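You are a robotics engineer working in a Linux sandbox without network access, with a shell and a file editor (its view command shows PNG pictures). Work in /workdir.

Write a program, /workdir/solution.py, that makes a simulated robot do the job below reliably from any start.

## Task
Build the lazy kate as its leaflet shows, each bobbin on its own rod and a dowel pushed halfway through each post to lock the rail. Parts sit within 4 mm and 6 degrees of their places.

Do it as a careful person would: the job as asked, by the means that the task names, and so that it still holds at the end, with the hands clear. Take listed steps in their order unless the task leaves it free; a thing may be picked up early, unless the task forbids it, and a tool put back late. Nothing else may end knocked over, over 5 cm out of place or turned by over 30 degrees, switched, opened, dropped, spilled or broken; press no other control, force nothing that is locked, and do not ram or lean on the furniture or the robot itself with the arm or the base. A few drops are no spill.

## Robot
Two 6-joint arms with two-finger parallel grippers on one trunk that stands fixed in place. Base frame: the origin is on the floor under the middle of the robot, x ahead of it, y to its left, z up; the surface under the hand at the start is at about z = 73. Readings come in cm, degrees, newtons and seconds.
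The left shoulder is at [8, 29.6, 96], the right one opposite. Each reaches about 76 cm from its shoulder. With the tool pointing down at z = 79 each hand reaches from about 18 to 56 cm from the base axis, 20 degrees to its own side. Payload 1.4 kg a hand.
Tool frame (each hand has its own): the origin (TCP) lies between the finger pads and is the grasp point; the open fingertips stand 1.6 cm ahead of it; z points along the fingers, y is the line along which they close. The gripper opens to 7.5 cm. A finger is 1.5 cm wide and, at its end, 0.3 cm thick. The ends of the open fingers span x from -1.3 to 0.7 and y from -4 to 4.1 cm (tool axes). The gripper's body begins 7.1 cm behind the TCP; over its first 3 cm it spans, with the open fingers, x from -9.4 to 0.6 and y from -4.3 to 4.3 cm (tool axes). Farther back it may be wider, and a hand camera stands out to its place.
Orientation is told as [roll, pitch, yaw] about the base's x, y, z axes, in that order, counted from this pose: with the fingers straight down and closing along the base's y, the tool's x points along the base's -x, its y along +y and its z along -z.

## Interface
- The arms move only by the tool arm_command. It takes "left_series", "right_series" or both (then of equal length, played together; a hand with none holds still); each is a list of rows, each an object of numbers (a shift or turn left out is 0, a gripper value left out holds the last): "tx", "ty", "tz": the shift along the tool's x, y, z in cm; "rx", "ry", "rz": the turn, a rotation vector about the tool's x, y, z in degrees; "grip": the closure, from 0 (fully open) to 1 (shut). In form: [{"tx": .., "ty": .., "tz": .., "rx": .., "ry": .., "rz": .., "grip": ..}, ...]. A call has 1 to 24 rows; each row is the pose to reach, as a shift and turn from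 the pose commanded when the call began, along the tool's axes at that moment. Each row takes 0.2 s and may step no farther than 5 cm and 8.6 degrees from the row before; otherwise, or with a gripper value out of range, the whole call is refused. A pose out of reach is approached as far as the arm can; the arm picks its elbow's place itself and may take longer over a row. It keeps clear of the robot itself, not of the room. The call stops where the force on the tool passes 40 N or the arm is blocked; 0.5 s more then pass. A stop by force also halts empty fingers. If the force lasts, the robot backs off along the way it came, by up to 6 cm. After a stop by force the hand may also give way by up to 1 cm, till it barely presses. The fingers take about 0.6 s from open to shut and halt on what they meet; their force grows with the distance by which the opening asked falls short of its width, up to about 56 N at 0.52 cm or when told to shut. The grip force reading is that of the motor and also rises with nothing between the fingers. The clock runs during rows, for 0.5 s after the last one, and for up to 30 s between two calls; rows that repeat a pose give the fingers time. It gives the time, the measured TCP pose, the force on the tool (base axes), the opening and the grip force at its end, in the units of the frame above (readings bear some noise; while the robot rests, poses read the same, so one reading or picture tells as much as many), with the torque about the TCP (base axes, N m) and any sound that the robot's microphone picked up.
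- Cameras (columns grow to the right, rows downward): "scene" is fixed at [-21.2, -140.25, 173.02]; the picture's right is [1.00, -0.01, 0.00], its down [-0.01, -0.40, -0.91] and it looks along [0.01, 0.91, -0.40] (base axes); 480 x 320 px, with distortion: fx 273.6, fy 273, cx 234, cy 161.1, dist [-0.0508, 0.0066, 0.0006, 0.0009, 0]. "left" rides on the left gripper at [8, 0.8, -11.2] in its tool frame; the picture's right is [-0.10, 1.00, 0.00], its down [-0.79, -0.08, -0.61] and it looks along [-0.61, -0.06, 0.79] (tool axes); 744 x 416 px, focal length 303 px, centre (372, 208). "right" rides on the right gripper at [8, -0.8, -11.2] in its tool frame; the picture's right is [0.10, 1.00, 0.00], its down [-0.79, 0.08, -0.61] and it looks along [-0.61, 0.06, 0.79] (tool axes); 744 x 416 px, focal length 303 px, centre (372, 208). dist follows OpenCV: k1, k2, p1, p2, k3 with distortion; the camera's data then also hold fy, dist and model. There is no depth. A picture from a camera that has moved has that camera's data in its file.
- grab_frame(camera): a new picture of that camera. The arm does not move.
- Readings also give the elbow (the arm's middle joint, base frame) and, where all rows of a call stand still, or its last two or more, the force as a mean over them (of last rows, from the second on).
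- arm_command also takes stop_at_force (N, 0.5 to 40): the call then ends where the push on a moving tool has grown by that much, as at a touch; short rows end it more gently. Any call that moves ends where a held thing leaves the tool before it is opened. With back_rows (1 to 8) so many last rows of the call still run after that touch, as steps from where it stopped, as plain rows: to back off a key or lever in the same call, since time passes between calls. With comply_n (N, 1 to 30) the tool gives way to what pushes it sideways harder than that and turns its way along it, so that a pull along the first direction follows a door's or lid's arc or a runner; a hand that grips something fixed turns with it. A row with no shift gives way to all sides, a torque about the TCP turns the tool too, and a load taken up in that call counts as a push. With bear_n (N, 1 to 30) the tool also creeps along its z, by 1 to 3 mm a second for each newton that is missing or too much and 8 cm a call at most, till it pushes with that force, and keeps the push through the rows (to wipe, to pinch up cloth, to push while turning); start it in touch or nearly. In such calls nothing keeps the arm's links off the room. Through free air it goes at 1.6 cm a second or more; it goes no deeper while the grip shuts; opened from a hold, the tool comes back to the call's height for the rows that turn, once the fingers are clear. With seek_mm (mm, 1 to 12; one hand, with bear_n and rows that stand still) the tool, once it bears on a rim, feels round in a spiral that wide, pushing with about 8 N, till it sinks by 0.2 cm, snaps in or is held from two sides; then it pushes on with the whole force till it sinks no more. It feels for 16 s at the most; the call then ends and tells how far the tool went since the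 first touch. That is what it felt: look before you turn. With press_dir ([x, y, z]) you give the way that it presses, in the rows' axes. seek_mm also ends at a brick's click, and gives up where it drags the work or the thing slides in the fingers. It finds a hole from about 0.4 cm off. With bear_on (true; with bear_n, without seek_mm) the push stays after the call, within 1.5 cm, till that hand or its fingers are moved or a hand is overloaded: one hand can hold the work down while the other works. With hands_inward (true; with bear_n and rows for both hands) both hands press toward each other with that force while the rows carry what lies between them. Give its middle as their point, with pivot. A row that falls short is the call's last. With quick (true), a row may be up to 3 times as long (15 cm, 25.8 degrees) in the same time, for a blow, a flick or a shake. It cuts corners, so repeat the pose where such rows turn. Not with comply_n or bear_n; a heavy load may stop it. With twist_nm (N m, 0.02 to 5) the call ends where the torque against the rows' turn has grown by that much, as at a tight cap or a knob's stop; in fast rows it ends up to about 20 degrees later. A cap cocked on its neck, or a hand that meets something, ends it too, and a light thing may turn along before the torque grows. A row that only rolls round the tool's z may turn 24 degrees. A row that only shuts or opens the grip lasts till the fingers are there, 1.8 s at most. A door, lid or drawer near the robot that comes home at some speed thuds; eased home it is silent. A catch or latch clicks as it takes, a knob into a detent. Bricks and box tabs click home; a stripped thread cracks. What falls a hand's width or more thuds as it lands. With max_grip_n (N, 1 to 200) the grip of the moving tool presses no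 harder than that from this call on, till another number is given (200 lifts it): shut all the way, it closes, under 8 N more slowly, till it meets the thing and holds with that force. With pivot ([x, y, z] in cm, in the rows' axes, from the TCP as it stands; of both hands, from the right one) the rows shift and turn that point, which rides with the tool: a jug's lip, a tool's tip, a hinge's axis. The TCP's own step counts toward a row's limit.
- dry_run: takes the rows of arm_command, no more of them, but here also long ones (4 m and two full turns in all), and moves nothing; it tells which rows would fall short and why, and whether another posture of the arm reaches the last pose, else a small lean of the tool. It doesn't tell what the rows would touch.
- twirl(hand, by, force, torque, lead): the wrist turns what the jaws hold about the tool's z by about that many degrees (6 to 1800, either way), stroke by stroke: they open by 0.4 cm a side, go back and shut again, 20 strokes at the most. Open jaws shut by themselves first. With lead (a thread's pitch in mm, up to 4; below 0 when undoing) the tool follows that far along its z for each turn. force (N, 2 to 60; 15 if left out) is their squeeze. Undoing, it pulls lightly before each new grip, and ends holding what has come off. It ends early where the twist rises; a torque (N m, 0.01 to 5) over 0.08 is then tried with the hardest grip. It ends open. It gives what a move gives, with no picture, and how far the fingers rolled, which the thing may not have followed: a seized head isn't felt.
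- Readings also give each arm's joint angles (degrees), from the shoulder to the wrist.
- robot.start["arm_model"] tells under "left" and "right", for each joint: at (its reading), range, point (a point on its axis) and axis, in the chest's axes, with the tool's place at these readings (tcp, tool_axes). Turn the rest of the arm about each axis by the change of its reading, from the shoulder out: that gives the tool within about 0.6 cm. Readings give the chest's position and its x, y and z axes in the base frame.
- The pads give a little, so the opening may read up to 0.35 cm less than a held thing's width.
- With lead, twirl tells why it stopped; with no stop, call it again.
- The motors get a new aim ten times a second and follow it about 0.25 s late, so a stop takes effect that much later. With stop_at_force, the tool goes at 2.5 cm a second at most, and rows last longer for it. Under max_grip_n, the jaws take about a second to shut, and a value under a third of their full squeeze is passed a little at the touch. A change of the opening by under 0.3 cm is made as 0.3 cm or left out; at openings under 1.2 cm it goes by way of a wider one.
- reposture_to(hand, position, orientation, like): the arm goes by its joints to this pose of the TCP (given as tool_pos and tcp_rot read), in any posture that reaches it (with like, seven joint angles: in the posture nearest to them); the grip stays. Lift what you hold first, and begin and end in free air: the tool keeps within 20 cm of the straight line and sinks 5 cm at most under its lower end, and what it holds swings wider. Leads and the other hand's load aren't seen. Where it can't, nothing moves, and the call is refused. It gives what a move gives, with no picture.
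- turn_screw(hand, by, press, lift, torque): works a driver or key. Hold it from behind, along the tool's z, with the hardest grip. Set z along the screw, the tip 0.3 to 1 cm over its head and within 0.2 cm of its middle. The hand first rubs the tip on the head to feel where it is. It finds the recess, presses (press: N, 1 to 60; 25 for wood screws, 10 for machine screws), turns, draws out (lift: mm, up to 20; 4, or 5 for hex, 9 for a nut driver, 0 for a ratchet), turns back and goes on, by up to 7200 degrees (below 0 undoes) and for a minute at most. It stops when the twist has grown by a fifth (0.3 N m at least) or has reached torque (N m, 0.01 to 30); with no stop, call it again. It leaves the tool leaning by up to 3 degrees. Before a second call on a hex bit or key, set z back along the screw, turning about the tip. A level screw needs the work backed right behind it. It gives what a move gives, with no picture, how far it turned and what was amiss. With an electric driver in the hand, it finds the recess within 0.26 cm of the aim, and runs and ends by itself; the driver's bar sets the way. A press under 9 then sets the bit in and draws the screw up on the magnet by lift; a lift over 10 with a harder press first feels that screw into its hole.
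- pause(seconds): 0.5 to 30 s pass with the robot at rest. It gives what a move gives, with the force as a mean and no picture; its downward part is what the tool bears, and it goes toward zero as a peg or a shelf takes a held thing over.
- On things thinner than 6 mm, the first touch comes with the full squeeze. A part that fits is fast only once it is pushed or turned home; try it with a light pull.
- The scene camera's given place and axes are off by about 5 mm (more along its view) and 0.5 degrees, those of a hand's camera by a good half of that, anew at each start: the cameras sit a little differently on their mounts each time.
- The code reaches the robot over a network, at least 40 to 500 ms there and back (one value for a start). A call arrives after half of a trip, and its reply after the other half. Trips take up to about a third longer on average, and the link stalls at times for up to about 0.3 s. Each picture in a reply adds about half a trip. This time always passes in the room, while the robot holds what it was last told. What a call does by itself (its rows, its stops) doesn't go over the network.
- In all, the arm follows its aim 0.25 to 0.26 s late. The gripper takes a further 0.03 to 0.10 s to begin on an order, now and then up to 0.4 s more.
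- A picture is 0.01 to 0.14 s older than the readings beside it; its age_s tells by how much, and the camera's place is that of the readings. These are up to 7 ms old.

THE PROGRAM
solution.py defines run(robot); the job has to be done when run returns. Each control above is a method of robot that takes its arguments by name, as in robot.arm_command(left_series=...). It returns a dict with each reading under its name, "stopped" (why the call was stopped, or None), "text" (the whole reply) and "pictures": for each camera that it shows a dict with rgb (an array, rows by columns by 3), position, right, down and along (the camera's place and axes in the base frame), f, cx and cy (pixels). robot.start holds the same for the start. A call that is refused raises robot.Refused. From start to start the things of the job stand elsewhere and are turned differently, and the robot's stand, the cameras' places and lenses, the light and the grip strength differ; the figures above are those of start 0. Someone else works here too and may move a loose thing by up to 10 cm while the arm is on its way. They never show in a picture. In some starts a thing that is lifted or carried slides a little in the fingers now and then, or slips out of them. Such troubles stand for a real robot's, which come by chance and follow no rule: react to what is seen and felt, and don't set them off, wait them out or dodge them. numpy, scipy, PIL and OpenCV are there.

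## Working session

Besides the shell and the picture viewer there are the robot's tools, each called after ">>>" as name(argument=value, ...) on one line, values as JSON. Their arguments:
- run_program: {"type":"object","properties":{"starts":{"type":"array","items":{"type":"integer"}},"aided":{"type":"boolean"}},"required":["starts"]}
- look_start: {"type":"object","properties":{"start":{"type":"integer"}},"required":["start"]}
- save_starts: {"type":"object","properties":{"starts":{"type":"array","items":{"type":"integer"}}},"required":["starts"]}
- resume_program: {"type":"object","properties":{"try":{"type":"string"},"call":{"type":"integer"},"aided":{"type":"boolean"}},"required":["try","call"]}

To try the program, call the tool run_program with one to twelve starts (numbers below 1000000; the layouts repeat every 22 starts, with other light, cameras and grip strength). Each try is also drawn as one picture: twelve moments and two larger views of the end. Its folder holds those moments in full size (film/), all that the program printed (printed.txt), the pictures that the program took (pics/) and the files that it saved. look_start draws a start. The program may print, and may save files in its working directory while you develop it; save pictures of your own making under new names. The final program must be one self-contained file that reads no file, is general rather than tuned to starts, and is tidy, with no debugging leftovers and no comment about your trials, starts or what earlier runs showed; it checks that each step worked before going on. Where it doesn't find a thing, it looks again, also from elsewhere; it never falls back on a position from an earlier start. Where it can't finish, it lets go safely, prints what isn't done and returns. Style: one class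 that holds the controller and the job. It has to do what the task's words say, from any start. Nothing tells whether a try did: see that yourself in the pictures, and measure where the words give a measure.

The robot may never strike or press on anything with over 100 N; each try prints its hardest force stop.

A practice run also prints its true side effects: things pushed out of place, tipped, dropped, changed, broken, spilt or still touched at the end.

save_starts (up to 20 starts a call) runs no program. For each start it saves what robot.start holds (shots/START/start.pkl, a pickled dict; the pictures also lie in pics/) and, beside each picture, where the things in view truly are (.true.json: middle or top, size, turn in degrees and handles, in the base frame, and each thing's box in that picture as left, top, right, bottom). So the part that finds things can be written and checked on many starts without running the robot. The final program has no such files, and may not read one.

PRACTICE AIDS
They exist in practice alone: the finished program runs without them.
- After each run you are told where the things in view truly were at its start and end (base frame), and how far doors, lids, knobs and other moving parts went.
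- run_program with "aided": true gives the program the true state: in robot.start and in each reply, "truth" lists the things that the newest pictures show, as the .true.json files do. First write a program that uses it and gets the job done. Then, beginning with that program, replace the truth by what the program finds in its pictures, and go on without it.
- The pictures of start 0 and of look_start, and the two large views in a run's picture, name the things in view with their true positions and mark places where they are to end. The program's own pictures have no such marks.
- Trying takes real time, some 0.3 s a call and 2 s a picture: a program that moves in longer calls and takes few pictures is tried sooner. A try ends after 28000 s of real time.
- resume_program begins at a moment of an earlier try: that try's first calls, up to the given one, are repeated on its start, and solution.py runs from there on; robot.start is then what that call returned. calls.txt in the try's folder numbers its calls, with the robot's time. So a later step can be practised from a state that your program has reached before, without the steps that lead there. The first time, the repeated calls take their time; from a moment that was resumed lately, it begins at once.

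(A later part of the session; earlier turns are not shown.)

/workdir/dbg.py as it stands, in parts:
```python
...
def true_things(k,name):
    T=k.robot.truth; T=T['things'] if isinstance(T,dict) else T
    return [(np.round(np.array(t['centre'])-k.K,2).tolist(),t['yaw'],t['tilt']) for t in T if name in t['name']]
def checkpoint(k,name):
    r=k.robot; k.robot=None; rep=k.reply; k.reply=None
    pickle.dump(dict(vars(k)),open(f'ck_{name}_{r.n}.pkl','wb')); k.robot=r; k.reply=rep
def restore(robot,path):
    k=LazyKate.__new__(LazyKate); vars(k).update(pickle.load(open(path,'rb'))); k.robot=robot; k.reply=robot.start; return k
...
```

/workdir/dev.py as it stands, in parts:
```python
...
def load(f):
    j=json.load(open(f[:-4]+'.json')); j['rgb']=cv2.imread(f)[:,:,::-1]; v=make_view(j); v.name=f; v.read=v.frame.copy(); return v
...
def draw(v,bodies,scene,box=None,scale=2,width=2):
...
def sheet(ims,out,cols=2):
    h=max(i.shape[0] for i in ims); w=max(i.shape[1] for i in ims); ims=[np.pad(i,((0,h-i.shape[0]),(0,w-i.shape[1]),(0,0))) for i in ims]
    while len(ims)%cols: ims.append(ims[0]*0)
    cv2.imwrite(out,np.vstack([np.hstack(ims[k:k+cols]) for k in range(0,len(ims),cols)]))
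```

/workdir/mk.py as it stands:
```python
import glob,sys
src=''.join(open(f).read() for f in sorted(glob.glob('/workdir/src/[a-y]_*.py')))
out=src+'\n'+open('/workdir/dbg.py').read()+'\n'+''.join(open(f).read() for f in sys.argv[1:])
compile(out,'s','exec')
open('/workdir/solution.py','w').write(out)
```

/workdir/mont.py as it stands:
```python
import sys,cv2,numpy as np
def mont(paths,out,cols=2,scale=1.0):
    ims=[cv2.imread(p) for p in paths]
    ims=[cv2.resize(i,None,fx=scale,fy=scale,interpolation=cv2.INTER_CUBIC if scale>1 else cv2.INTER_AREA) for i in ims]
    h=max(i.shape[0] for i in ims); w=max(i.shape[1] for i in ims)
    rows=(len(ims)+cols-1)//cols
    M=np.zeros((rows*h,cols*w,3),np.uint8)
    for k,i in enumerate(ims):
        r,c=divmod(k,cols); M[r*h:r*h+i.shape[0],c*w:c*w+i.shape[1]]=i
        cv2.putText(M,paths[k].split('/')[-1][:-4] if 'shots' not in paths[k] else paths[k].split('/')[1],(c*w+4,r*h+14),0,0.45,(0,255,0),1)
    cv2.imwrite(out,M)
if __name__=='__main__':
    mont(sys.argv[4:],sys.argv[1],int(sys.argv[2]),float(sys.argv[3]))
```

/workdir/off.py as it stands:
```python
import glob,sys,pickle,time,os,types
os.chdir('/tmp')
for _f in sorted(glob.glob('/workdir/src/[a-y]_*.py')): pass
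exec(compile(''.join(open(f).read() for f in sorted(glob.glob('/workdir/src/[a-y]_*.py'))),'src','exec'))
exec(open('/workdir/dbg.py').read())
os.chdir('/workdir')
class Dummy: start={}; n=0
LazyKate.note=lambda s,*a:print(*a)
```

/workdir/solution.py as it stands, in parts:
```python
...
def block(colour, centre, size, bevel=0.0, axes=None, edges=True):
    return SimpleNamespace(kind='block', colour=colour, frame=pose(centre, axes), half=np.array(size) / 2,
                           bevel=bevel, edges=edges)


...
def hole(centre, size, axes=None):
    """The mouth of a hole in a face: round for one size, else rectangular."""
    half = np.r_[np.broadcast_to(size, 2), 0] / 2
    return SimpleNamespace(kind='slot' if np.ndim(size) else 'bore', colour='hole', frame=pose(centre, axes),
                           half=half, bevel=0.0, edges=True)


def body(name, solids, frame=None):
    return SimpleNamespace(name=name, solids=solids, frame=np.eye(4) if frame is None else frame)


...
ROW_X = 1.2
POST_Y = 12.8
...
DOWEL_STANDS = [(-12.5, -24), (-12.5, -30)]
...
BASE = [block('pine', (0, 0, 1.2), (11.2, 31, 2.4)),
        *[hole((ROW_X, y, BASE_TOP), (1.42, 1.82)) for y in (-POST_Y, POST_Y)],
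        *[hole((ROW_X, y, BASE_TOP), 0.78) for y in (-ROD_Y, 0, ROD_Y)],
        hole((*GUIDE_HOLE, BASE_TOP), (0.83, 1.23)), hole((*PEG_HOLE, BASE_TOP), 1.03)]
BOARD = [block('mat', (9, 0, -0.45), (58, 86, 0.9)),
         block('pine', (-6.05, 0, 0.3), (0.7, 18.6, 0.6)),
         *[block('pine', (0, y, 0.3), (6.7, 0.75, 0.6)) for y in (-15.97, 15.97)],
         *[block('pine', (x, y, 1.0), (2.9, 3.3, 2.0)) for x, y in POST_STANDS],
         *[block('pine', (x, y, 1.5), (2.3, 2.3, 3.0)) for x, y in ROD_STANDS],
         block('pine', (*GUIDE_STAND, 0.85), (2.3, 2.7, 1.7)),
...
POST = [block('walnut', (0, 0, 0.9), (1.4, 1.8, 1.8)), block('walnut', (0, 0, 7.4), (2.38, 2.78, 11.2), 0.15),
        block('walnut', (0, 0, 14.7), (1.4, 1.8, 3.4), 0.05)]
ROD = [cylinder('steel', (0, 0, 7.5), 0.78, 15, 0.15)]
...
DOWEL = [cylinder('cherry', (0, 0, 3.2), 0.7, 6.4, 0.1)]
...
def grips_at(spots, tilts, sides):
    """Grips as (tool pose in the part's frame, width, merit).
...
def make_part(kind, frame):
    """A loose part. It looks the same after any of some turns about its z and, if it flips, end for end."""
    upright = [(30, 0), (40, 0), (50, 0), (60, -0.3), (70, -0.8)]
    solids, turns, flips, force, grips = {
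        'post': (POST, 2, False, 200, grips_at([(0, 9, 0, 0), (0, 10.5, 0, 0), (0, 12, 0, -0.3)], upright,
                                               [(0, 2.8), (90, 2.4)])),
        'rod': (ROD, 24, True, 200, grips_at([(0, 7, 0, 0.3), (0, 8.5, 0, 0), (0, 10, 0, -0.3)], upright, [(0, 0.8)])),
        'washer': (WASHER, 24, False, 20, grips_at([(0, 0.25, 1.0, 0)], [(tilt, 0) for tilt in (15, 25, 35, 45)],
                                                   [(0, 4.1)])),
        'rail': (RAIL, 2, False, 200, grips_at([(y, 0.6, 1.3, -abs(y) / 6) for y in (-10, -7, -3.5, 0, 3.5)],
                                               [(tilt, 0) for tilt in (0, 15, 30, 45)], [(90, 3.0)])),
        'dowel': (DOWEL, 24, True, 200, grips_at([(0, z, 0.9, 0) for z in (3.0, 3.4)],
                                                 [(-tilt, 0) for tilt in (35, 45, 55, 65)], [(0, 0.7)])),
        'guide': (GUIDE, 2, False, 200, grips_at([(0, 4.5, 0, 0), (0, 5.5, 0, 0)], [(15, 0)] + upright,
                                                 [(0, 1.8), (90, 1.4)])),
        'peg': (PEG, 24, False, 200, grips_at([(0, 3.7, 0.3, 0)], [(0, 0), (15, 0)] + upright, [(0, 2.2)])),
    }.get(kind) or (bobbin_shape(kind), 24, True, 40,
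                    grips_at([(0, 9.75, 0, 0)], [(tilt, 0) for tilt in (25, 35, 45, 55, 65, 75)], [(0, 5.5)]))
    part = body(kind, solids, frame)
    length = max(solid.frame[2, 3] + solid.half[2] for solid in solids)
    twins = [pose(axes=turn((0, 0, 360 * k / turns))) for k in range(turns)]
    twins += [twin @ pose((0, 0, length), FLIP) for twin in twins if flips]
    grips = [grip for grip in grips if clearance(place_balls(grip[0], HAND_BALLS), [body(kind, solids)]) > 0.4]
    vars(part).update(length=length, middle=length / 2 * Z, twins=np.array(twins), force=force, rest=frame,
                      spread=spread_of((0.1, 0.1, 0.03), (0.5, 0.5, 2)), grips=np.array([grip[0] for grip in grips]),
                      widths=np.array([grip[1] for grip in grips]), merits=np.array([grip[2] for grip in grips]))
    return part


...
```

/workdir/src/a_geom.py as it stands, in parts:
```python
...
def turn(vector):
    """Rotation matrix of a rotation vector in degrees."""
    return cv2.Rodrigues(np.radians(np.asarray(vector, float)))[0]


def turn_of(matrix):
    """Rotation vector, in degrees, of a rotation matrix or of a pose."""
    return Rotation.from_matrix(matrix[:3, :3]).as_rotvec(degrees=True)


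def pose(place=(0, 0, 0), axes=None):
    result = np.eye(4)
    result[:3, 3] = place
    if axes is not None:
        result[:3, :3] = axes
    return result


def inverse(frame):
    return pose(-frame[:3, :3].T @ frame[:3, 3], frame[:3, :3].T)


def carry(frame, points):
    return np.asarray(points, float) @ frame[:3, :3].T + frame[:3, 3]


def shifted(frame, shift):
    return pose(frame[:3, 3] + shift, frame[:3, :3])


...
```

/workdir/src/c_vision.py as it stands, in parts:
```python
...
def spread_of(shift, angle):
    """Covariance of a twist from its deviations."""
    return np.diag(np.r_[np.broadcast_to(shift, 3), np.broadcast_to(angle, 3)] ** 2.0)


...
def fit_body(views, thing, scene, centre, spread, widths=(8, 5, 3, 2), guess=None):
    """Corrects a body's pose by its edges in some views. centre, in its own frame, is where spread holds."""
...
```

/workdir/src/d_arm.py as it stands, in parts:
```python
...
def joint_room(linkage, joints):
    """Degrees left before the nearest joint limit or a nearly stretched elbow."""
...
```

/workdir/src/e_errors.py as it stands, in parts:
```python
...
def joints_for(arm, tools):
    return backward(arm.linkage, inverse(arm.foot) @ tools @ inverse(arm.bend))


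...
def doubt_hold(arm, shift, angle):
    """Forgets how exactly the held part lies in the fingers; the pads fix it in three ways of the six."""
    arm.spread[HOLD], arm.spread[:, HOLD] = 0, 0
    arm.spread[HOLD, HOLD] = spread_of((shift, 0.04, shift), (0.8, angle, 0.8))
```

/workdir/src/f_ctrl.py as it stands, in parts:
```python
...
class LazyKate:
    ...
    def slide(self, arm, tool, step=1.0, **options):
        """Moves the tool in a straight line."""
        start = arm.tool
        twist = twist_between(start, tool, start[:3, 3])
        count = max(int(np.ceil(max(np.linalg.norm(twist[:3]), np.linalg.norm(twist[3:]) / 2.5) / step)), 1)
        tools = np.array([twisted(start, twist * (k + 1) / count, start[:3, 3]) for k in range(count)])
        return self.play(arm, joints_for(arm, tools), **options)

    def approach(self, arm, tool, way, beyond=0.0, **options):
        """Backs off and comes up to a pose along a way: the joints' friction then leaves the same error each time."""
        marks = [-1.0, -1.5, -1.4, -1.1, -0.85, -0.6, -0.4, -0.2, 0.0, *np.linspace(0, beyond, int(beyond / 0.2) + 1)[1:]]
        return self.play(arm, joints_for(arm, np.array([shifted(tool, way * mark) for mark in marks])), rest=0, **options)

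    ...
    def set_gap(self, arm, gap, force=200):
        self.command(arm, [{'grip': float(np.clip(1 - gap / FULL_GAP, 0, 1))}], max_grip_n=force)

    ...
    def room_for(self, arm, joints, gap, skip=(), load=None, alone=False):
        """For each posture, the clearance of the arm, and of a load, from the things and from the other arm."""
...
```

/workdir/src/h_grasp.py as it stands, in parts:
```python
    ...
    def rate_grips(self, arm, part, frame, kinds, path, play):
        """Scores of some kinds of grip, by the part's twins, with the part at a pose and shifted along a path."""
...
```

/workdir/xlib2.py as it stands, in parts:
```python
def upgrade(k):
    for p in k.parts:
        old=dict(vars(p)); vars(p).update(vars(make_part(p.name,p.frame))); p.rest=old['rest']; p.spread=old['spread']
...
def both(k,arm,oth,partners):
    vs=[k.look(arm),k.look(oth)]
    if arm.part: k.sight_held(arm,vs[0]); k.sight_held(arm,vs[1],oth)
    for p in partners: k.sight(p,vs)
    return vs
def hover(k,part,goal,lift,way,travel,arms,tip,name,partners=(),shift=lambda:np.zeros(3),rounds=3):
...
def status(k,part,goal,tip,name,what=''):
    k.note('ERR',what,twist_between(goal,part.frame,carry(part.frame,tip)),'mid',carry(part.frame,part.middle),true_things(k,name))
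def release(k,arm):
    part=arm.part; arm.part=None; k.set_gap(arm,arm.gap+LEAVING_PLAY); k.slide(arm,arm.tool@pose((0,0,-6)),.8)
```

>>> resume_program(try="014_start0", call=376, aided=true)

```text
start 0: the program ran to its end; ended at 638 s after 39 calls; force stops 0; side effects: kate rail is still touched; picture: runs/015_start0/film.png
truly, at the start (base frame, cm): steel bobbin rod middle [56.5, 45.0, 81.4], turned -90.0 degrees; leather brake washer middle [36.5, 46.0, 74.9], turned -90.0 degrees; red plying bobbin middle [66.3, -20.8, 78.9], turned -77.0 degrees; steel bobbin rod middle [56.5, 38.5, 81.4], turned -90.0 degrees; leather brake washer middle [36.5, 38.5, 74.9], turned -90.0 degrees; yellow plying bobbin middle [59.4, -11.7, 78.9], turned 57.0 degrees; steel bobbin rod middle [56.5, 32.0, 81.4], turned -90.0 degrees; leather brake washer middle [36.5, 31.0, 74.9], turned -90.0 degrees; blue plying bobbin middle [50.0, -17.8, 78.9], turned 162.0 degrees; end post middle [46.5, 43.0, 82.3], turned -90.0 degrees; locking dowel middle [34.0, -16.0, 75.4], turned -90.0 degrees; end post middle [46.5, 34.0, 82.3], turned -90.0 degrees; locking dowel middle [34.0, -22.0, 75.4], turned -90.0 degrees; top rail middle [32.5, 8.0, 75.3], turned -90.0 degrees; wooden yarn guide middle [56.5, -29.0, 78.3], turned -90.0 degrees; black tension peg middle [44.3, -31.5, 76.2], turned 7.0 degrees
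truly, at the end (base frame, cm): steel bobbin rod middle [47.7, 14.9, 81.9], turned -99.0 degrees; red plying bobbin middle [47.7, 15.0, 81.8], turned -32.0 degrees; steel bobbin rod middle [47.7, 7.9, 81.9], turned -135.0 degrees; yellow plying bobbin middle [47.8, 8.0, 81.8], turned 117.0 degrees; steel bobbin rod middle [47.8, 0.9, 81.9], turned -120.0 degrees; blue plying bobbin middle [47.8, 0.8, 81.8], turned -139.0 degrees; end post middle [47.7, 20.8, 82.7], turned -90.0 degrees; locking dowel middle [34.0, -16.0, 75.4], turned -90.0 degrees; end post middle [47.7, -4.9, 82.7], turned -90.0 degrees; locking dowel middle [34.0, -22.0, 75.4], turned -90.0 degrees; top rail middle [47.6, 8.0, 88.1], turned -90.0 degrees; wooden yarn guide middle [56.5, -29.0, 78.3], turned -90.0 degrees; black tension peg middle [44.3, -31.5, 76.2], turned 7.0 degrees; lazy kate base middle [46.5, 7.9, 75.1], turned -90.0 degrees; blue work board middle [55.5, 8.0, 74.9], turned -90.0 degrees; lazy kate leaflet middle [74.6, 8.0, 87.2], turned -90.0 degrees
calls 39 real 31 cpu 3
```

```bash
cd /workdir && cut -c1-330 runs/015_start0/notes.txt | grep -v anchor; ls runs/015_start0/pics | grep png; python mont.py v/m.png 2 1.2 $(ls runs/015_start0/pics/*.png | head -4)
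```

```text
[1] t=577.1 right n=1 {'max_grip_n': 200} last=[0 0 0 0 0 0] tool=[-0.94  3.06 17.29] F=[-0.9, -0.7, -2.5] gap=7.5 stop=None 
[2] t=578.2 left n=1 {'max_grip_n': 200} last=[0 0 0 0 0 0] tool=[-1.59 23.67 27.47] F=[0.6, -0.1, 1.3] gap=7.48 stop=None 
[3] t=580.2 left n=7  last=[ 12.78  -6.46  -9.73  -8.46  18.94 -17.06] tool=[-18.55  25.94  28.32] F=[2.6, -0.4, 0.9] gap=7.48 stop=None 
[4] t=584.0 right n=15  last=[  6.61  -8.6  -11.67  38.34  -9.32  21.03] tool=[ -0.84 -13.1   17.84] F=[-1.3, -0.2, 2.0] gap=7.5 stop=None 
[5] view [-12.89 -17.07  15.68]
[6] t=588.6 right n=18  last=[ 14.14 -16.06  -4.51 -48.55  15.19 -31.03] tool=[ -6.38 -30.41   5.7 ] F=[-1.7, 0.6, 1.3] gap=7.5 stop=None 
[7] view [ -9.4  -42.97   6.9 ]
[8] t=591.3 right n=8  last=[ 0.43 14.    1.84  9.18 15.32 10.61] tool=[-19.14 -25.1    5.12] F=[1.2, -0.1, -0.7] gap=7.5 stop=None 
[9] view [-24.48 -35.98   9.42]
[10] t=595.1 right n=14  last=[ -4.34 -29.1   -4.33  23.27 -30.55  18.28] tool=[  5.92 -39.75   8.99] F=[-1.9, 1.0, 1.3] gap=7.5 stop=None 
[11] view [ -4.88 -46.47   6.93]
[12] t=598.7 right n=13  last=[ -7.46  11.5  -28.1   15.42  47.61  17.74] tool=[-18.35 -41.59  28.52] F=[-0.3, 0.1, -1.5] gap=7.5 stop=None 
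[12] plan 8.00540220030235 left [-0.   -0.65  1.73] [-0.   -0.5  -0.87]
[13] t=599.6 left n=1 {'max_grip_n': 200} last=[0 0 0 0 0 0] tool=[-18.59  25.96  28.29] F=[1.4, -0.4, 0.0] gap=7.48 stop=None 
[14] t=603.3 left n=15  last=[ -3.24 -21.3   21.79  30.19 -12.97  72.7 ] tool=[-13.99   3.76   7.73] F=[-1.8, 0.3, 0.0] gap=7.48 stop=None 
[15] sight rail 0.97 184 [-0.01  0.07  0.01  0.18  0.16 -0.01]
[16] t=604.7 left n=1 {'max_grip_n': 200} last=[0 0 0 0 0 0] tool=[-14.07   3.73   7.71] F=[-1.2, 0.9, 1.4] gap=4.77 stop=None 
[17] t=606.2 left n=4  last=[-0.1  -0.03  2.94  0.16 -0.13  0.81] tool=[-13.94   2.18   5.33] F=[-0.3, 0.7, 1.5] gap=4.77 stop=None 
[18] sight rail 0.98 196 [0.01 0.06 0.02 0.14 0.23 0.01]
[19] t=608.6 left n=7  last=[ 0.01 -0.14  3.07 -0.06  0.03 -0.32] tool=[-14.05   0.76   2.68] F=[-0.3, 0.0, 1.0] gap=4.77 stop=None 
[20] t=609.7 left n=1 {'max_grip_n': 200} last=[0 0 0 0 0 0] tool=[-14.07   0.68   2.67] F=[-1.4, 2.1, 1.5] gap=2.9 stop=None 
[20] hold [ 0.07  0.07  0.06  0.19  0.29 -0.08]
[21] t=611.8 left n=7  last=[-1.49  0.07 -2.6  -0.02 -0.01  0.01] tool=[-14.11   0.7    5.27] F=[-0.7, 0.0, -2.6] gap=2.9 stop=None 
[22] held left own rail 0.95 179 [-0.03 -0.08  0.06  0.07  0.26  0.06]
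[22] ERR lifted [-15.24   0.15 -10.08   0.68   0.02   0.12] mid [-14.03   0.05   4.12] [([-14.0, -0.1, 4.1], -90.0, 1)]
[23] t=616.1 right n=16  last=[-20.37  21.55  10.46 -45.87 -25.   -68.43] tool=[  1.37 -17.28  24.27] F=[-0.8, 0.2, 2.1] gap=7.5 stop=None 
[24] t=620.6 left n=17  last=[ -7.87  15.45 -13.91   0.08  -0.63   0.28] tool=[ 1.07  0.8  21.53] F=[-5.2, 1.5, -1.9] gap=2.9 stop=None 
[25] t=623.1 left n=9  last=[ 0.68  0.06  1.44  0.37  0.04 -0.01] tool=[ 1.09  0.73 20.03] F=[3.5, -1.2, -0.2] gap=2.9 stop=None 
[27] held left own rail 0.68 130 [-0.05 -0.04 -0.05 -0.01  0.3   0.12]
[27] held left witness rail 0.87 136 [ 0.08 -0.07 -0.14 -0.02  0.05  0.18]
[27] sight post 0.93 40 [ 0.1  -0.01 -0.    0.07  0.61 -0.36]
[27] sight post 0.0 0 [0. 0. 0. 0. 0. 0.]
[27] sight rod 0.0 0 [ 0.02 -0.05 -0.    0.52  0.09  0.01]
[27] sight rod 0.0 0 [ 0.08  0.1  -0.02 -0.89  0.69 -0.  ]
[27] sight rod 0.0 0 [-0.02 -0.05 -0.01  0.42 -0.2  -0.  ]
[27] ERR [-0.01  0.02 -0.16  0.33  0.99  0.27] [([1.2, 0.0, 18.7], -90.0, 1)] [([1.2, 12.8, 8.8], -90.0, 0), ([1.3, -12.9, 8.8], -90.0, 0)] [([1.2, -0.1, 8.0], -135.0, 0), ([1.3, -7.1, 8.0], -120.0, 0)]
[28] t=626.4 left n=9  last=[ 0.33 -0.02  0.61 -0.73 -0.33  0.72] tool=[ 1.09  0.74 19.06] F=[4.3, -2.3, 0.0] gap=2.9 stop=None 
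[30] held left own rail 0.65 121 [-0.06 -0.01  0.03  0.02  0.26 -0.04]
[30] held left witness rail 0.88 128 [ 0.04 -0.03 -0.05  0.04  0.07  0.08]
[30] sight post 0.94 31 [ 0.11 -0.06 -0.01  0.46  0.67 -0.78]
[30] sight post 0.0 0 [0. 0. 0. 0. 0. 0.]
[30] sight rod 0.0 0 [ 0.02 -0.05 -0.    0.52  0.09  0.01]
[30] sight rod 0.0 0 [ 0.08  0.1  -0.02 -0.89  0.69 -0.  ]
[30] sight rod 0.0 0 [-0.02 -0.05 -0.01  0.42 -0.2  -0.  ]
[30] ERR [-0.03 -0.02 -0.11 -0.15  0.15  0.02] [([1.1, 0.0, 17.9], -90.0, 0)] [([1.2, 12.8, 8.8], -90.0, 0), ([1.3, -12.9, 8.8], -90.0, 0)] [([1.2, -0.1, 8.0], -135.0, 0), ([1.3, -7.1, 8.0], -120.0, 0)]
[31] t=629.6 left n=9  last=[-0.05  0.03 -0.1  -0.12  0.15  0.1 ] tool=[ 1.24  0.67 19.37] F=[2.0, -0.3, 0.4] gap=2.9 stop=None 
[33] held left own rail 0.65 121 [-0.09 -0.    0.09  0.01  0.21 -0.08]
[33] held left witness rail 0.87 131 [ 0.02  0.01  0.02  0.1  -0.17 -0.  ]
[33] sight post 0.97 35 [ 0.11 -0.1  -0.01  0.79  0.65 -0.83]
[33] sight post 0.0 0 [0. 0. 0. 0. 0. 0.]
[33] sight rod 0.0 0 [ 0.02 -0.05 -0.    0.52  0.09  0.01]
[33] sight rod 0.0 0 [ 0.08  0.1  -0.02 -0.89  0.69 -0.  ]
[33] sight rod 0.0 0 [-0.02 -0.05 -0.01  0.42 -0.2  -0.  ]
[33] ERR [ 0.07 -0.11  0.27 -0.18 -0.12 -0.19] [([1.2, -0.1, 18.3], -90.0, 0)] [([1.2, 12.8, 8.8], -90.0, 0), ([1.3, -12.9, 8.8], -90.0, 0)] [([1.2, -0.1, 8.0], -135.0, 0), ([1.3, -7.1, 8.0], -120.0, 0)]
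[34] t=633.7 left n=14 {'stop_at_force': 12} last=[ 0.89 -0.1   1.35  0.01  0.19 -0.22] tool=[ 1.16  0.67 17.83] F=[-0.8, 0.1, 1.0] gap=2.9 stop=None 
[36] held left own rail 0.71 129 [-0.03  0.01  0.07  0.09 -0.23 -0.08]
[36] held left witness rail 0.86 127 [ 0.03 -0.   -0.03  0.16 -0.06  0.05]
[36] sight post 0.87 20 [ 0.06 -0.02 -0.01  0.18  0.49  0.1 ]
[36] sight post 0.0 0 [0. 0. 0. 0. 0. 0.]
[36] sight rod 0.0 0 [ 0.02 -0.05 -0.    0.52  0.09  0.01]
[36] sight rod 0.0 0 [ 0.08  0.1  -0.02 -0.89  0.69 -0.  ]
[36] sight rod 0.0 0 [-0.02 -0.05 -0.01  0.42 -0.2  -0.  ]
[36] ERR in [ 0.01 -0.09  0.04 -0.14 -0.36 -0.18] mid [ 1.21 -0.09 16.64] [([1.2, 0.0, 16.7], -90.0, 1)]
[37] t=637.2 left n=10 {'stop_at_force': 12} last=[ 1.28 -0.06  2.08  0.23  0.14 -0.34] tool=[ 1.12  0.73 15.44] F=[-1.5, 1.0, 0.1] gap=2.9 stop=None 
[39] held left own rail 0.77 113 [-0.03  0.01  0.02 -0.05  0.01 -0.12]
[39] held left witness rail 0.74 89 [ 0.06 -0.06 -0.02  0.09 -0.13  0.01]
[39] sight post 0.61 33 [-0.02  0.   -0.    0.   -0.17  0.37]
[39] sight post 0.83 10 [ 0.01  0.01 -0.   -0.07  0.04  0.01]
[39] sight rod 0.36 8 [ 0.03  0.07 -0.   -0.57  0.24  0.  ]
[39] sight rod 0.38 9 [ 0.02 -0.05 -0.01  0.46  0.17  0.  ]
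[39] sight rod 0.37 7 [-0.01  0.02 -0.   -0.16 -0.08  0.  ]
[39] ERR down [-0.05 -0.02 -0.02  0.03 -0.01 -0.16] mid [ 1.15 -0.02 14.18] [([1.1, 0.0, 14.2], -90.0, 0)]
425_left.png
430_right.png
432_right.png
435_right.png
437_right.png
441_left.png
444_left.png
448_left.png
453_left.png
454_right.png
456_left.png
457_right.png
459_left.png
460_right.png
462_left.png
463_right.png
465_left.png
466_right.png
```

View /workdir/v/m.png

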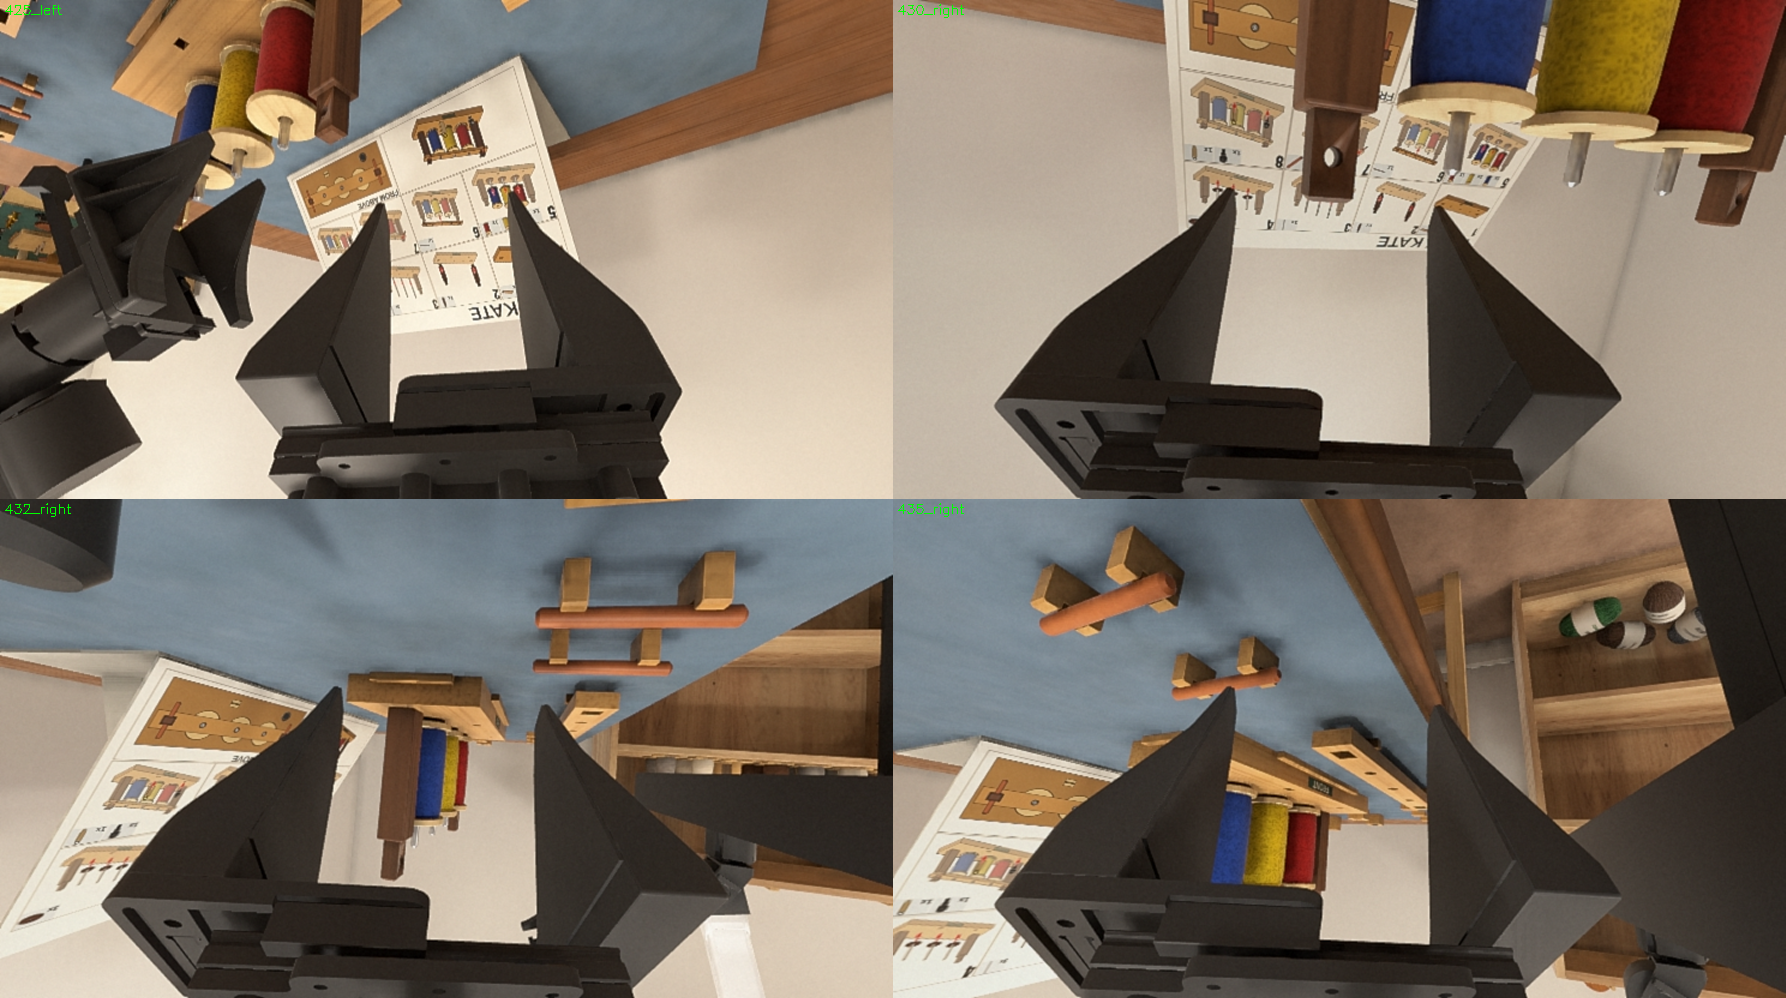

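```bash
cd /workdir && cat > t6.py <<'EOF'
exec(open('dev.py').read())
V=pickle.load(open('runs/015_start0/views.pkl','rb'))
fs=['430','432','435','437']; vs=[]
for (n,fr),f in zip(V,fs):
    v=load(f'runs/015_start0/pics/{f}_right.png'); v.frame=fr; vs.append(v)
post=body('post',POST+[hole((-.7,0,14.6),.76,turn((0,-90,0)))],pose((ROW_X,-POST_Y,.6)))
rod=body('rod',ROD,pose((ROW_X,-7,.5)))
S=[body('board',BOARD),body('base',BASE),post,rod]
r=fit_body([vs[0]],post,S,8*Z,spread_of(.3,1)); print(r.share,post.frame[:3,3],turn_of(post.frame))
ims=[draw(vs[0],[post,rod],S,(320,60,500,180),5)]
raw=cv2.resize(vs[0].rgb[60:180,320:500,::-1].astype(np.uint8),None,fx=5,fy=5,interpolation=cv2.INTER_CUBIC); ims.append((255*(raw/255)**.7).astype(np.uint8))
D=[body('dowel',DOWEL,pose((x-3.2,y,1.53),turn((0,90,0)))) for x,y in DOWEL_STANDS]
B=[block('pine', (x + dx, y, 0.75), (0.8, 1.9, 1.5)) for x, y in DOWEL_STANDS for dx in (-2, 2)]
cr=body('c',B)
S=[body('board',BOARD[:1]),cr]+D
ims.append(draw(vs[1],[cr]+D,S,(440,35,620,155),5)); ims.append(draw(vs[2],[cr]+D,S,(100,10,340,170),3.75))
ims.append(cv2.resize(vs[3].rgb[:,:,::-1].astype(np.uint8),None,fx=1.2,fy=1.2))
sheet(ims,'v/a.png')
EOF
python t6.py
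```

```text
0.6721311475409836 [  1.39 -12.87   0.37] [ 0.1  -0.66  0.14]
```

View /workdir/v/a.png

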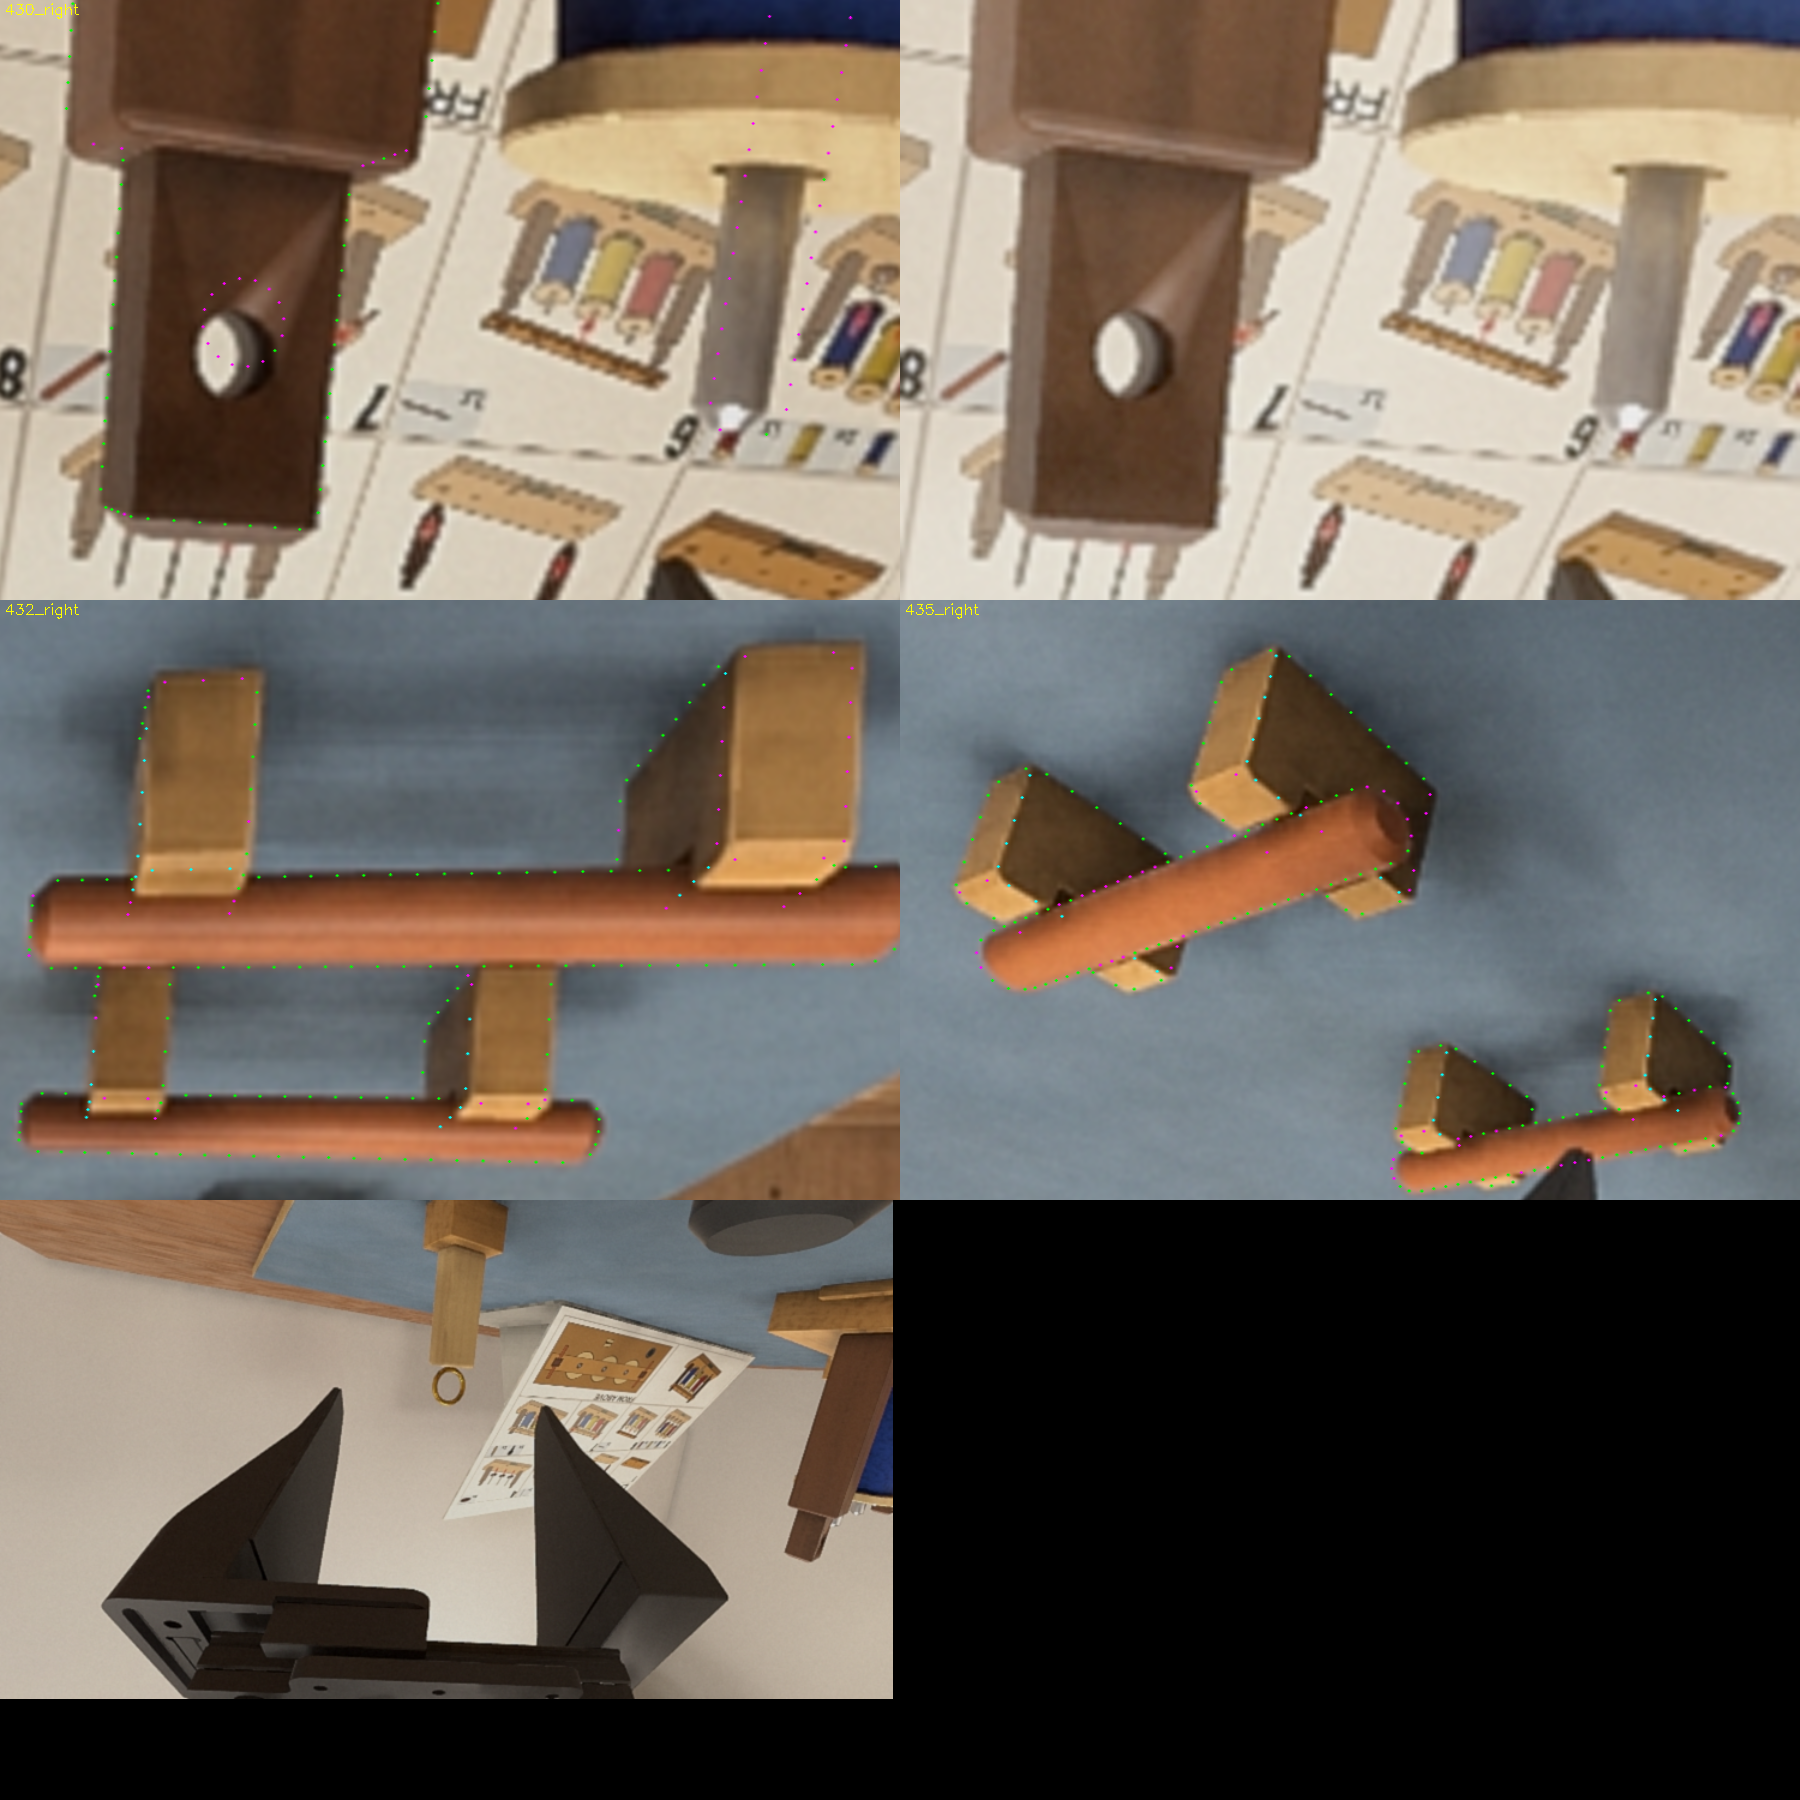

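```bash
cd /workdir
tail -3 runs/015_start0/calls.txt; cat > t1.py <<'EOF'
exec(open('off.py').read()); exec(open('xlib2.py').read())
k=restore(Dummy,'runs/015_start0/ck_rail_39.pkl'); upgrade(k); k.left.part=None
print(k.right.linkage.limits)
d=k.dowels[0]
gr=grips_at([(0,3.6,1.0,0)],[(-t,0) for t in (35,45,55,65,75,90,105)],[(0,.7)])
d.grips=np.array([g[0] for g in gr]); d.widths=np.array([g[1] for g in gr]); d.merits=d.widths*0
for arm in k.arms:
    s=k.rate_grips(arm,d,d.frame,np.arange(len(gr)),[3*Z],1.2); print(arm.side,'take',s.max(1),np.isfinite(s).sum(1))
    for y in (-POST_Y,POST_Y):
        s=k.rate_grips(arm,d,pose((ROW_X+1,y,15.25),turn((0,-90,0))),np.arange(len(gr)),[-X,-3*X],.8); print('  place',y,s.max(1),np.isfinite(s).sum(1))
arm=k.right
for g in gr:
    T=d.frame@d.twins@g[0]; i=np.argmin(T[:,2,2]+.01*T[:,0,0]); j=joints_for(arm,T[i]); print(T[i][:3,2],T[i][:3,0],j,joint_room(arm.linkage,j),k.room_for(arm,j[None],1.9,[d],alone=True))
EOF
python t1.py
```

```text
413 637.2 s arm_command
414 637.4 s grab_frame
415 637.7 s grab_frame
[[-148.  173.]
 [ -88.  118.]
 [ -88.   85.]
 [-178.   -2.]
 [ -88.   88.]
 [-118.  118.]]
left take [-inf -inf 3.5  4.24 4.37 4.05 2.67] [0 0 3 3 3 3 2]
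  place -12.8 [4.21 4.29 4.31 4.28 3.9  -inf -inf] [8 6 4 3 1 0 0]
  place 12.8 [4.45 4.37 4.34 4.37 3.71 -inf -inf] [ 9 10  7  5  2  0  0]
right take [-inf -inf -inf 4.31 4.37 4.45 4.31] [0 0 0 5 7 7 5]
  place -12.8 [4.3  4.29 4.23 4.35 3.81 -inf -inf] [9 9 6 4 1 0 0]
  place 12.8 [4.09 4.25 4.29 3.07 -inf -inf -inf] [5 4 2 1 0 0 0]
[ 0.81 -0.   -0.58] [-0.58  0.   -0.81] [  40.91   28.07   73.11 -147.11  -31.66  -26.64] 11.891929773805131 [0.4]
[ 0.7  -0.   -0.71] [-0.71  0.   -0.7 ] [  36.72   20.23   66.73 -124.49  -24.29  -27.81] 18.265733919823063 [0.41]
[ 0.57 -0.   -0.82] [-0.82  0.   -0.57] [  32.88   18.37   58.61 -106.25  -17.51  -27.75] 26.394225938915092 [0.45]
[ 0.42 -0.   -0.91] [-0.91  0.   -0.42] [ 29.53  20.46  49.38 -90.72 -11.5  -26.9 ] 35.617255344290356 [0.51]
[ 0.25 -0.   -0.97] [-0.97  0.   -0.25] [ 26.68  25.1   39.37 -76.69  -6.27 -25.52] 45.62681546063721 [0.58]
[-0.01 -0.   -1.  ] [-1.    0.    0.01] [ 23.29  35.13  23.13 -56.94   0.21 -22.82] 54.940857780418646 [0.55]
[-0.27  0.   -0.96] [-0.96  0.    0.27] [ 20.8   47.66   5.35 -37.58   5.29 -19.64] 35.57770853736116 [0.47]
```

```bash
cd /workdir && python - <<'EOF'
import re
p='src/e_parts.py'; s=open(p).read()
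s=s.replace("""grips_at([(0, z, 0.9, 0) for z in (3.0, 3.4)],
                                                 [(-tilt, 0) for tilt in (35, 45, 55, 65)], [(0, 0.7)])),""","""grips_at([(0, 3.6, 0.9, 0)],
                                                 [(-tilt, 0) for tilt in (45, 55, 65, 75, 90)], [(0, 0.7)])),""")
open(p,'w').write(s)
p='src/b_model.py'; s=open(p).read()
s=s.replace("""block('walnut', (0, 0, 14.7), (1.4, 1.8, 3.4), 0.05)]""","""block('walnut', (0, 0, 14.6), (1.4, 1.8, 3.2), 0.05),
        *[hole((0.7 * side, 0, 14.65), 0.77, turn((0, 90 * side, 0))) for side in (-1, 1)]]""")
open(p,'w').write(s)
EOF
cat > x6.py <<'EOF'
def main(robot):
    k=restore(robot,'/workdir/runs/015_start0/ck_rail_39.pkl'); upgrade(k)
    O=np.zeros(3); R,L=k.right,k.left
    release(k,L); k.rail.rest=k.rail.frame=pose((ROW_X,0,13.6)); k.rail.spread=spread_of((.1,.1,.05),(.5,.5,.5))
    both(k,L,R,[k.rail]+k.posts)
    for part,post in zip(k.dowels,sorted(k.posts,key=lambda p:p.frame[1,3])):
        y=post.rest[1,3]
        shift=lambda:carry(post.frame,14.65*Z)-carry(post.rest,14.65*Z)
        arm,oth,goal=hover(k,part,pose((ROW_X+1.2,y,15.25),turn((0,-90,0))),3*Z,X,1.9+.8,[],O,'dowel',[post,k.rail],shift)
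        checkpoint(k,'dowel')
        k.approach(arm,shifted(goal,-2.2*X+shift())@inverse(arm.hold),X); both(k,arm,oth,[post,k.rail]); status(k,part,shifted(goal,-2.2*X+shift()),O,'dowel','near')
        k.approach(arm,shifted(goal,-1.9*X+shift())@inverse(arm.hold),X,.6,stop_at_force=12); both(k,arm,oth,[post,k.rail]); status(k,part,shifted(goal,-1.3*X),O,'dowel','in'); k.note(true_things(k,'post'),true_things(k,'base'))
        k.slide(arm,shifted(arm.tool,1.3*X),.3,stop_at_force=12); both(k,arm,oth,[post,k.rail]); status(k,part,goal,O,'dowel','down'); k.note(true_things(k,'post'),true_things(k,'base'))
        arm.part=None; part.rest=part.frame; part.spread=spread_of(.2,2)
        k.set_gap(arm,arm.gap+1.2); k.slide(arm,shifted(arm.tool,-2.0*X),.4); both(k,arm,oth,[part,post,k.rail]); status(k,part,goal,O,'dowel','free')
        k.set_gap(arm,0); arm.part,arm.hold=part,inverse(arm.tool)@part.frame; doubt_hold(arm,.15,2)
        goal=shifted(goal,2*X)
        k.slide(arm,shifted(arm.tool,(goal[0,3]-part.frame[0,3])*X),.3,stop_at_force=12); both(k,arm,oth,[post,k.rail]); status(k,part,goal,O,'dowel','home'); k.note(true_things(k,'post'),true_things(k,'base'))
        release(k,arm); part.rest=goal;  both(k,arm,oth,[part,post,k.rail]); status(k,part,goal,O,'dowel','end')
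    checkpoint(k,'dowels')
EOF
python mk.py xlib2.py x6.py
```

```text
(no output)
```

>>> resume_program(try="015_start0", call=415, aided=true)

```text
start 0: the program ran to its end; ended at 698 s after 47 calls; force stops 0; side effects: none; picture: runs/016_start0/film.png
truly, at the start (base frame, cm): steel bobbin rod middle [56.5, 45.0, 81.4], turned -90.0 degrees; leather brake washer middle [36.5, 46.0, 74.9], turned -90.0 degrees; red plying bobbin middle [66.3, -20.8, 78.9], turned -77.0 degrees; steel bobbin rod middle [56.5, 38.5, 81.4], turned -90.0 degrees; leather brake washer middle [36.5, 38.5, 74.9], turned -90.0 degrees; yellow plying bobbin middle [59.4, -11.7, 78.9], turned 57.0 degrees; steel bobbin rod middle [56.5, 32.0, 81.4], turned -90.0 degrees; leather brake washer middle [36.5, 31.0, 74.9], turned -90.0 degrees; blue plying bobbin middle [50.0, -17.8, 78.9], turned 162.0 degrees; end post middle [46.5, 43.0, 82.3], turned -90.0 degrees; locking dowel middle [34.0, -16.0, 75.4], turned -90.0 degrees; end post middle [46.5, 34.0, 82.3], turned -90.0 degrees; locking dowel middle [34.0, -22.0, 75.4], turned -90.0 degrees; top rail middle [32.5, 8.0, 75.3], turned -90.0 degrees; wooden yarn guide middle [56.5, -29.0, 78.3], turned -90.0 degrees; black tension peg middle [44.3, -31.5, 76.2], turned 7.0 degrees
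truly, at the end (base frame, cm): steel bobbin rod middle [47.7, 14.9, 81.9], turned -99.0 degrees; red plying bobbin middle [47.7, 15.0, 81.8], turned -32.0 degrees; steel bobbin rod middle [47.7, 7.9, 81.9], turned -135.0 degrees; yellow plying bobbin middle [47.8, 8.0, 81.8], turned 117.0 degrees; steel bobbin rod middle [47.7, 0.9, 81.9], turned -120.0 degrees; blue plying bobbin middle [47.8, 0.9, 81.8], turned -139.0 degrees; end post middle [47.7, 20.8, 82.7], turned -90.0 degrees; locking dowel middle [43.2, -4.9, 76.6], turned -88.0 degrees; end post middle [47.8, -4.9, 82.7], turned -90.0 degrees; locking dowel middle [34.0, -22.0, 75.4], turned -90.0 degrees; top rail middle [47.7, 7.9, 88.1], turned -90.0 degrees; wooden yarn guide middle [56.5, -29.0, 78.3], turned -90.0 degrees; black tension peg middle [44.3, -31.5, 76.2], turned 7.0 degrees; lazy kate base middle [46.5, 7.9, 75.1], turned -90.0 degrees; blue work board middle [55.5, 8.0, 74.9], turned -90.0 degrees; lazy kate leaflet middle [74.6, 8.0, 87.2], turned -90.0 degrees
olution.py", line 1245, in main
    arm,oth,goal=hover(k,part,pose((ROW_X+1.2,y,15.25),turn((0,-90,0))),3*Z,X,1.9+.8,[],O,'dowel',[post,k.rail],shift)
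                 ~~~~~^^^^^^^^^^^^^^^^^^^^^^^^^^^^^^^^^^^^^^^^^^^^^^^^^^^^^^^^^^^^^^^^^^^^^^^^^^^^^^^^^^^^^^^^^^^^^^^^
  File "solution.py", line 1210, in hover
    plan=k.plan_grip(part,part.frame,goal,lift,-way*(travel+2)); score,arm,grip,end=plan.score,plan.arm,plan.grip,plan.goal@plan.grip
                                                                                    ^^^^^^^^^^
AttributeError: 'NoneType' object has no attribute 'score'

calls 47 real 40 cpu 4
```

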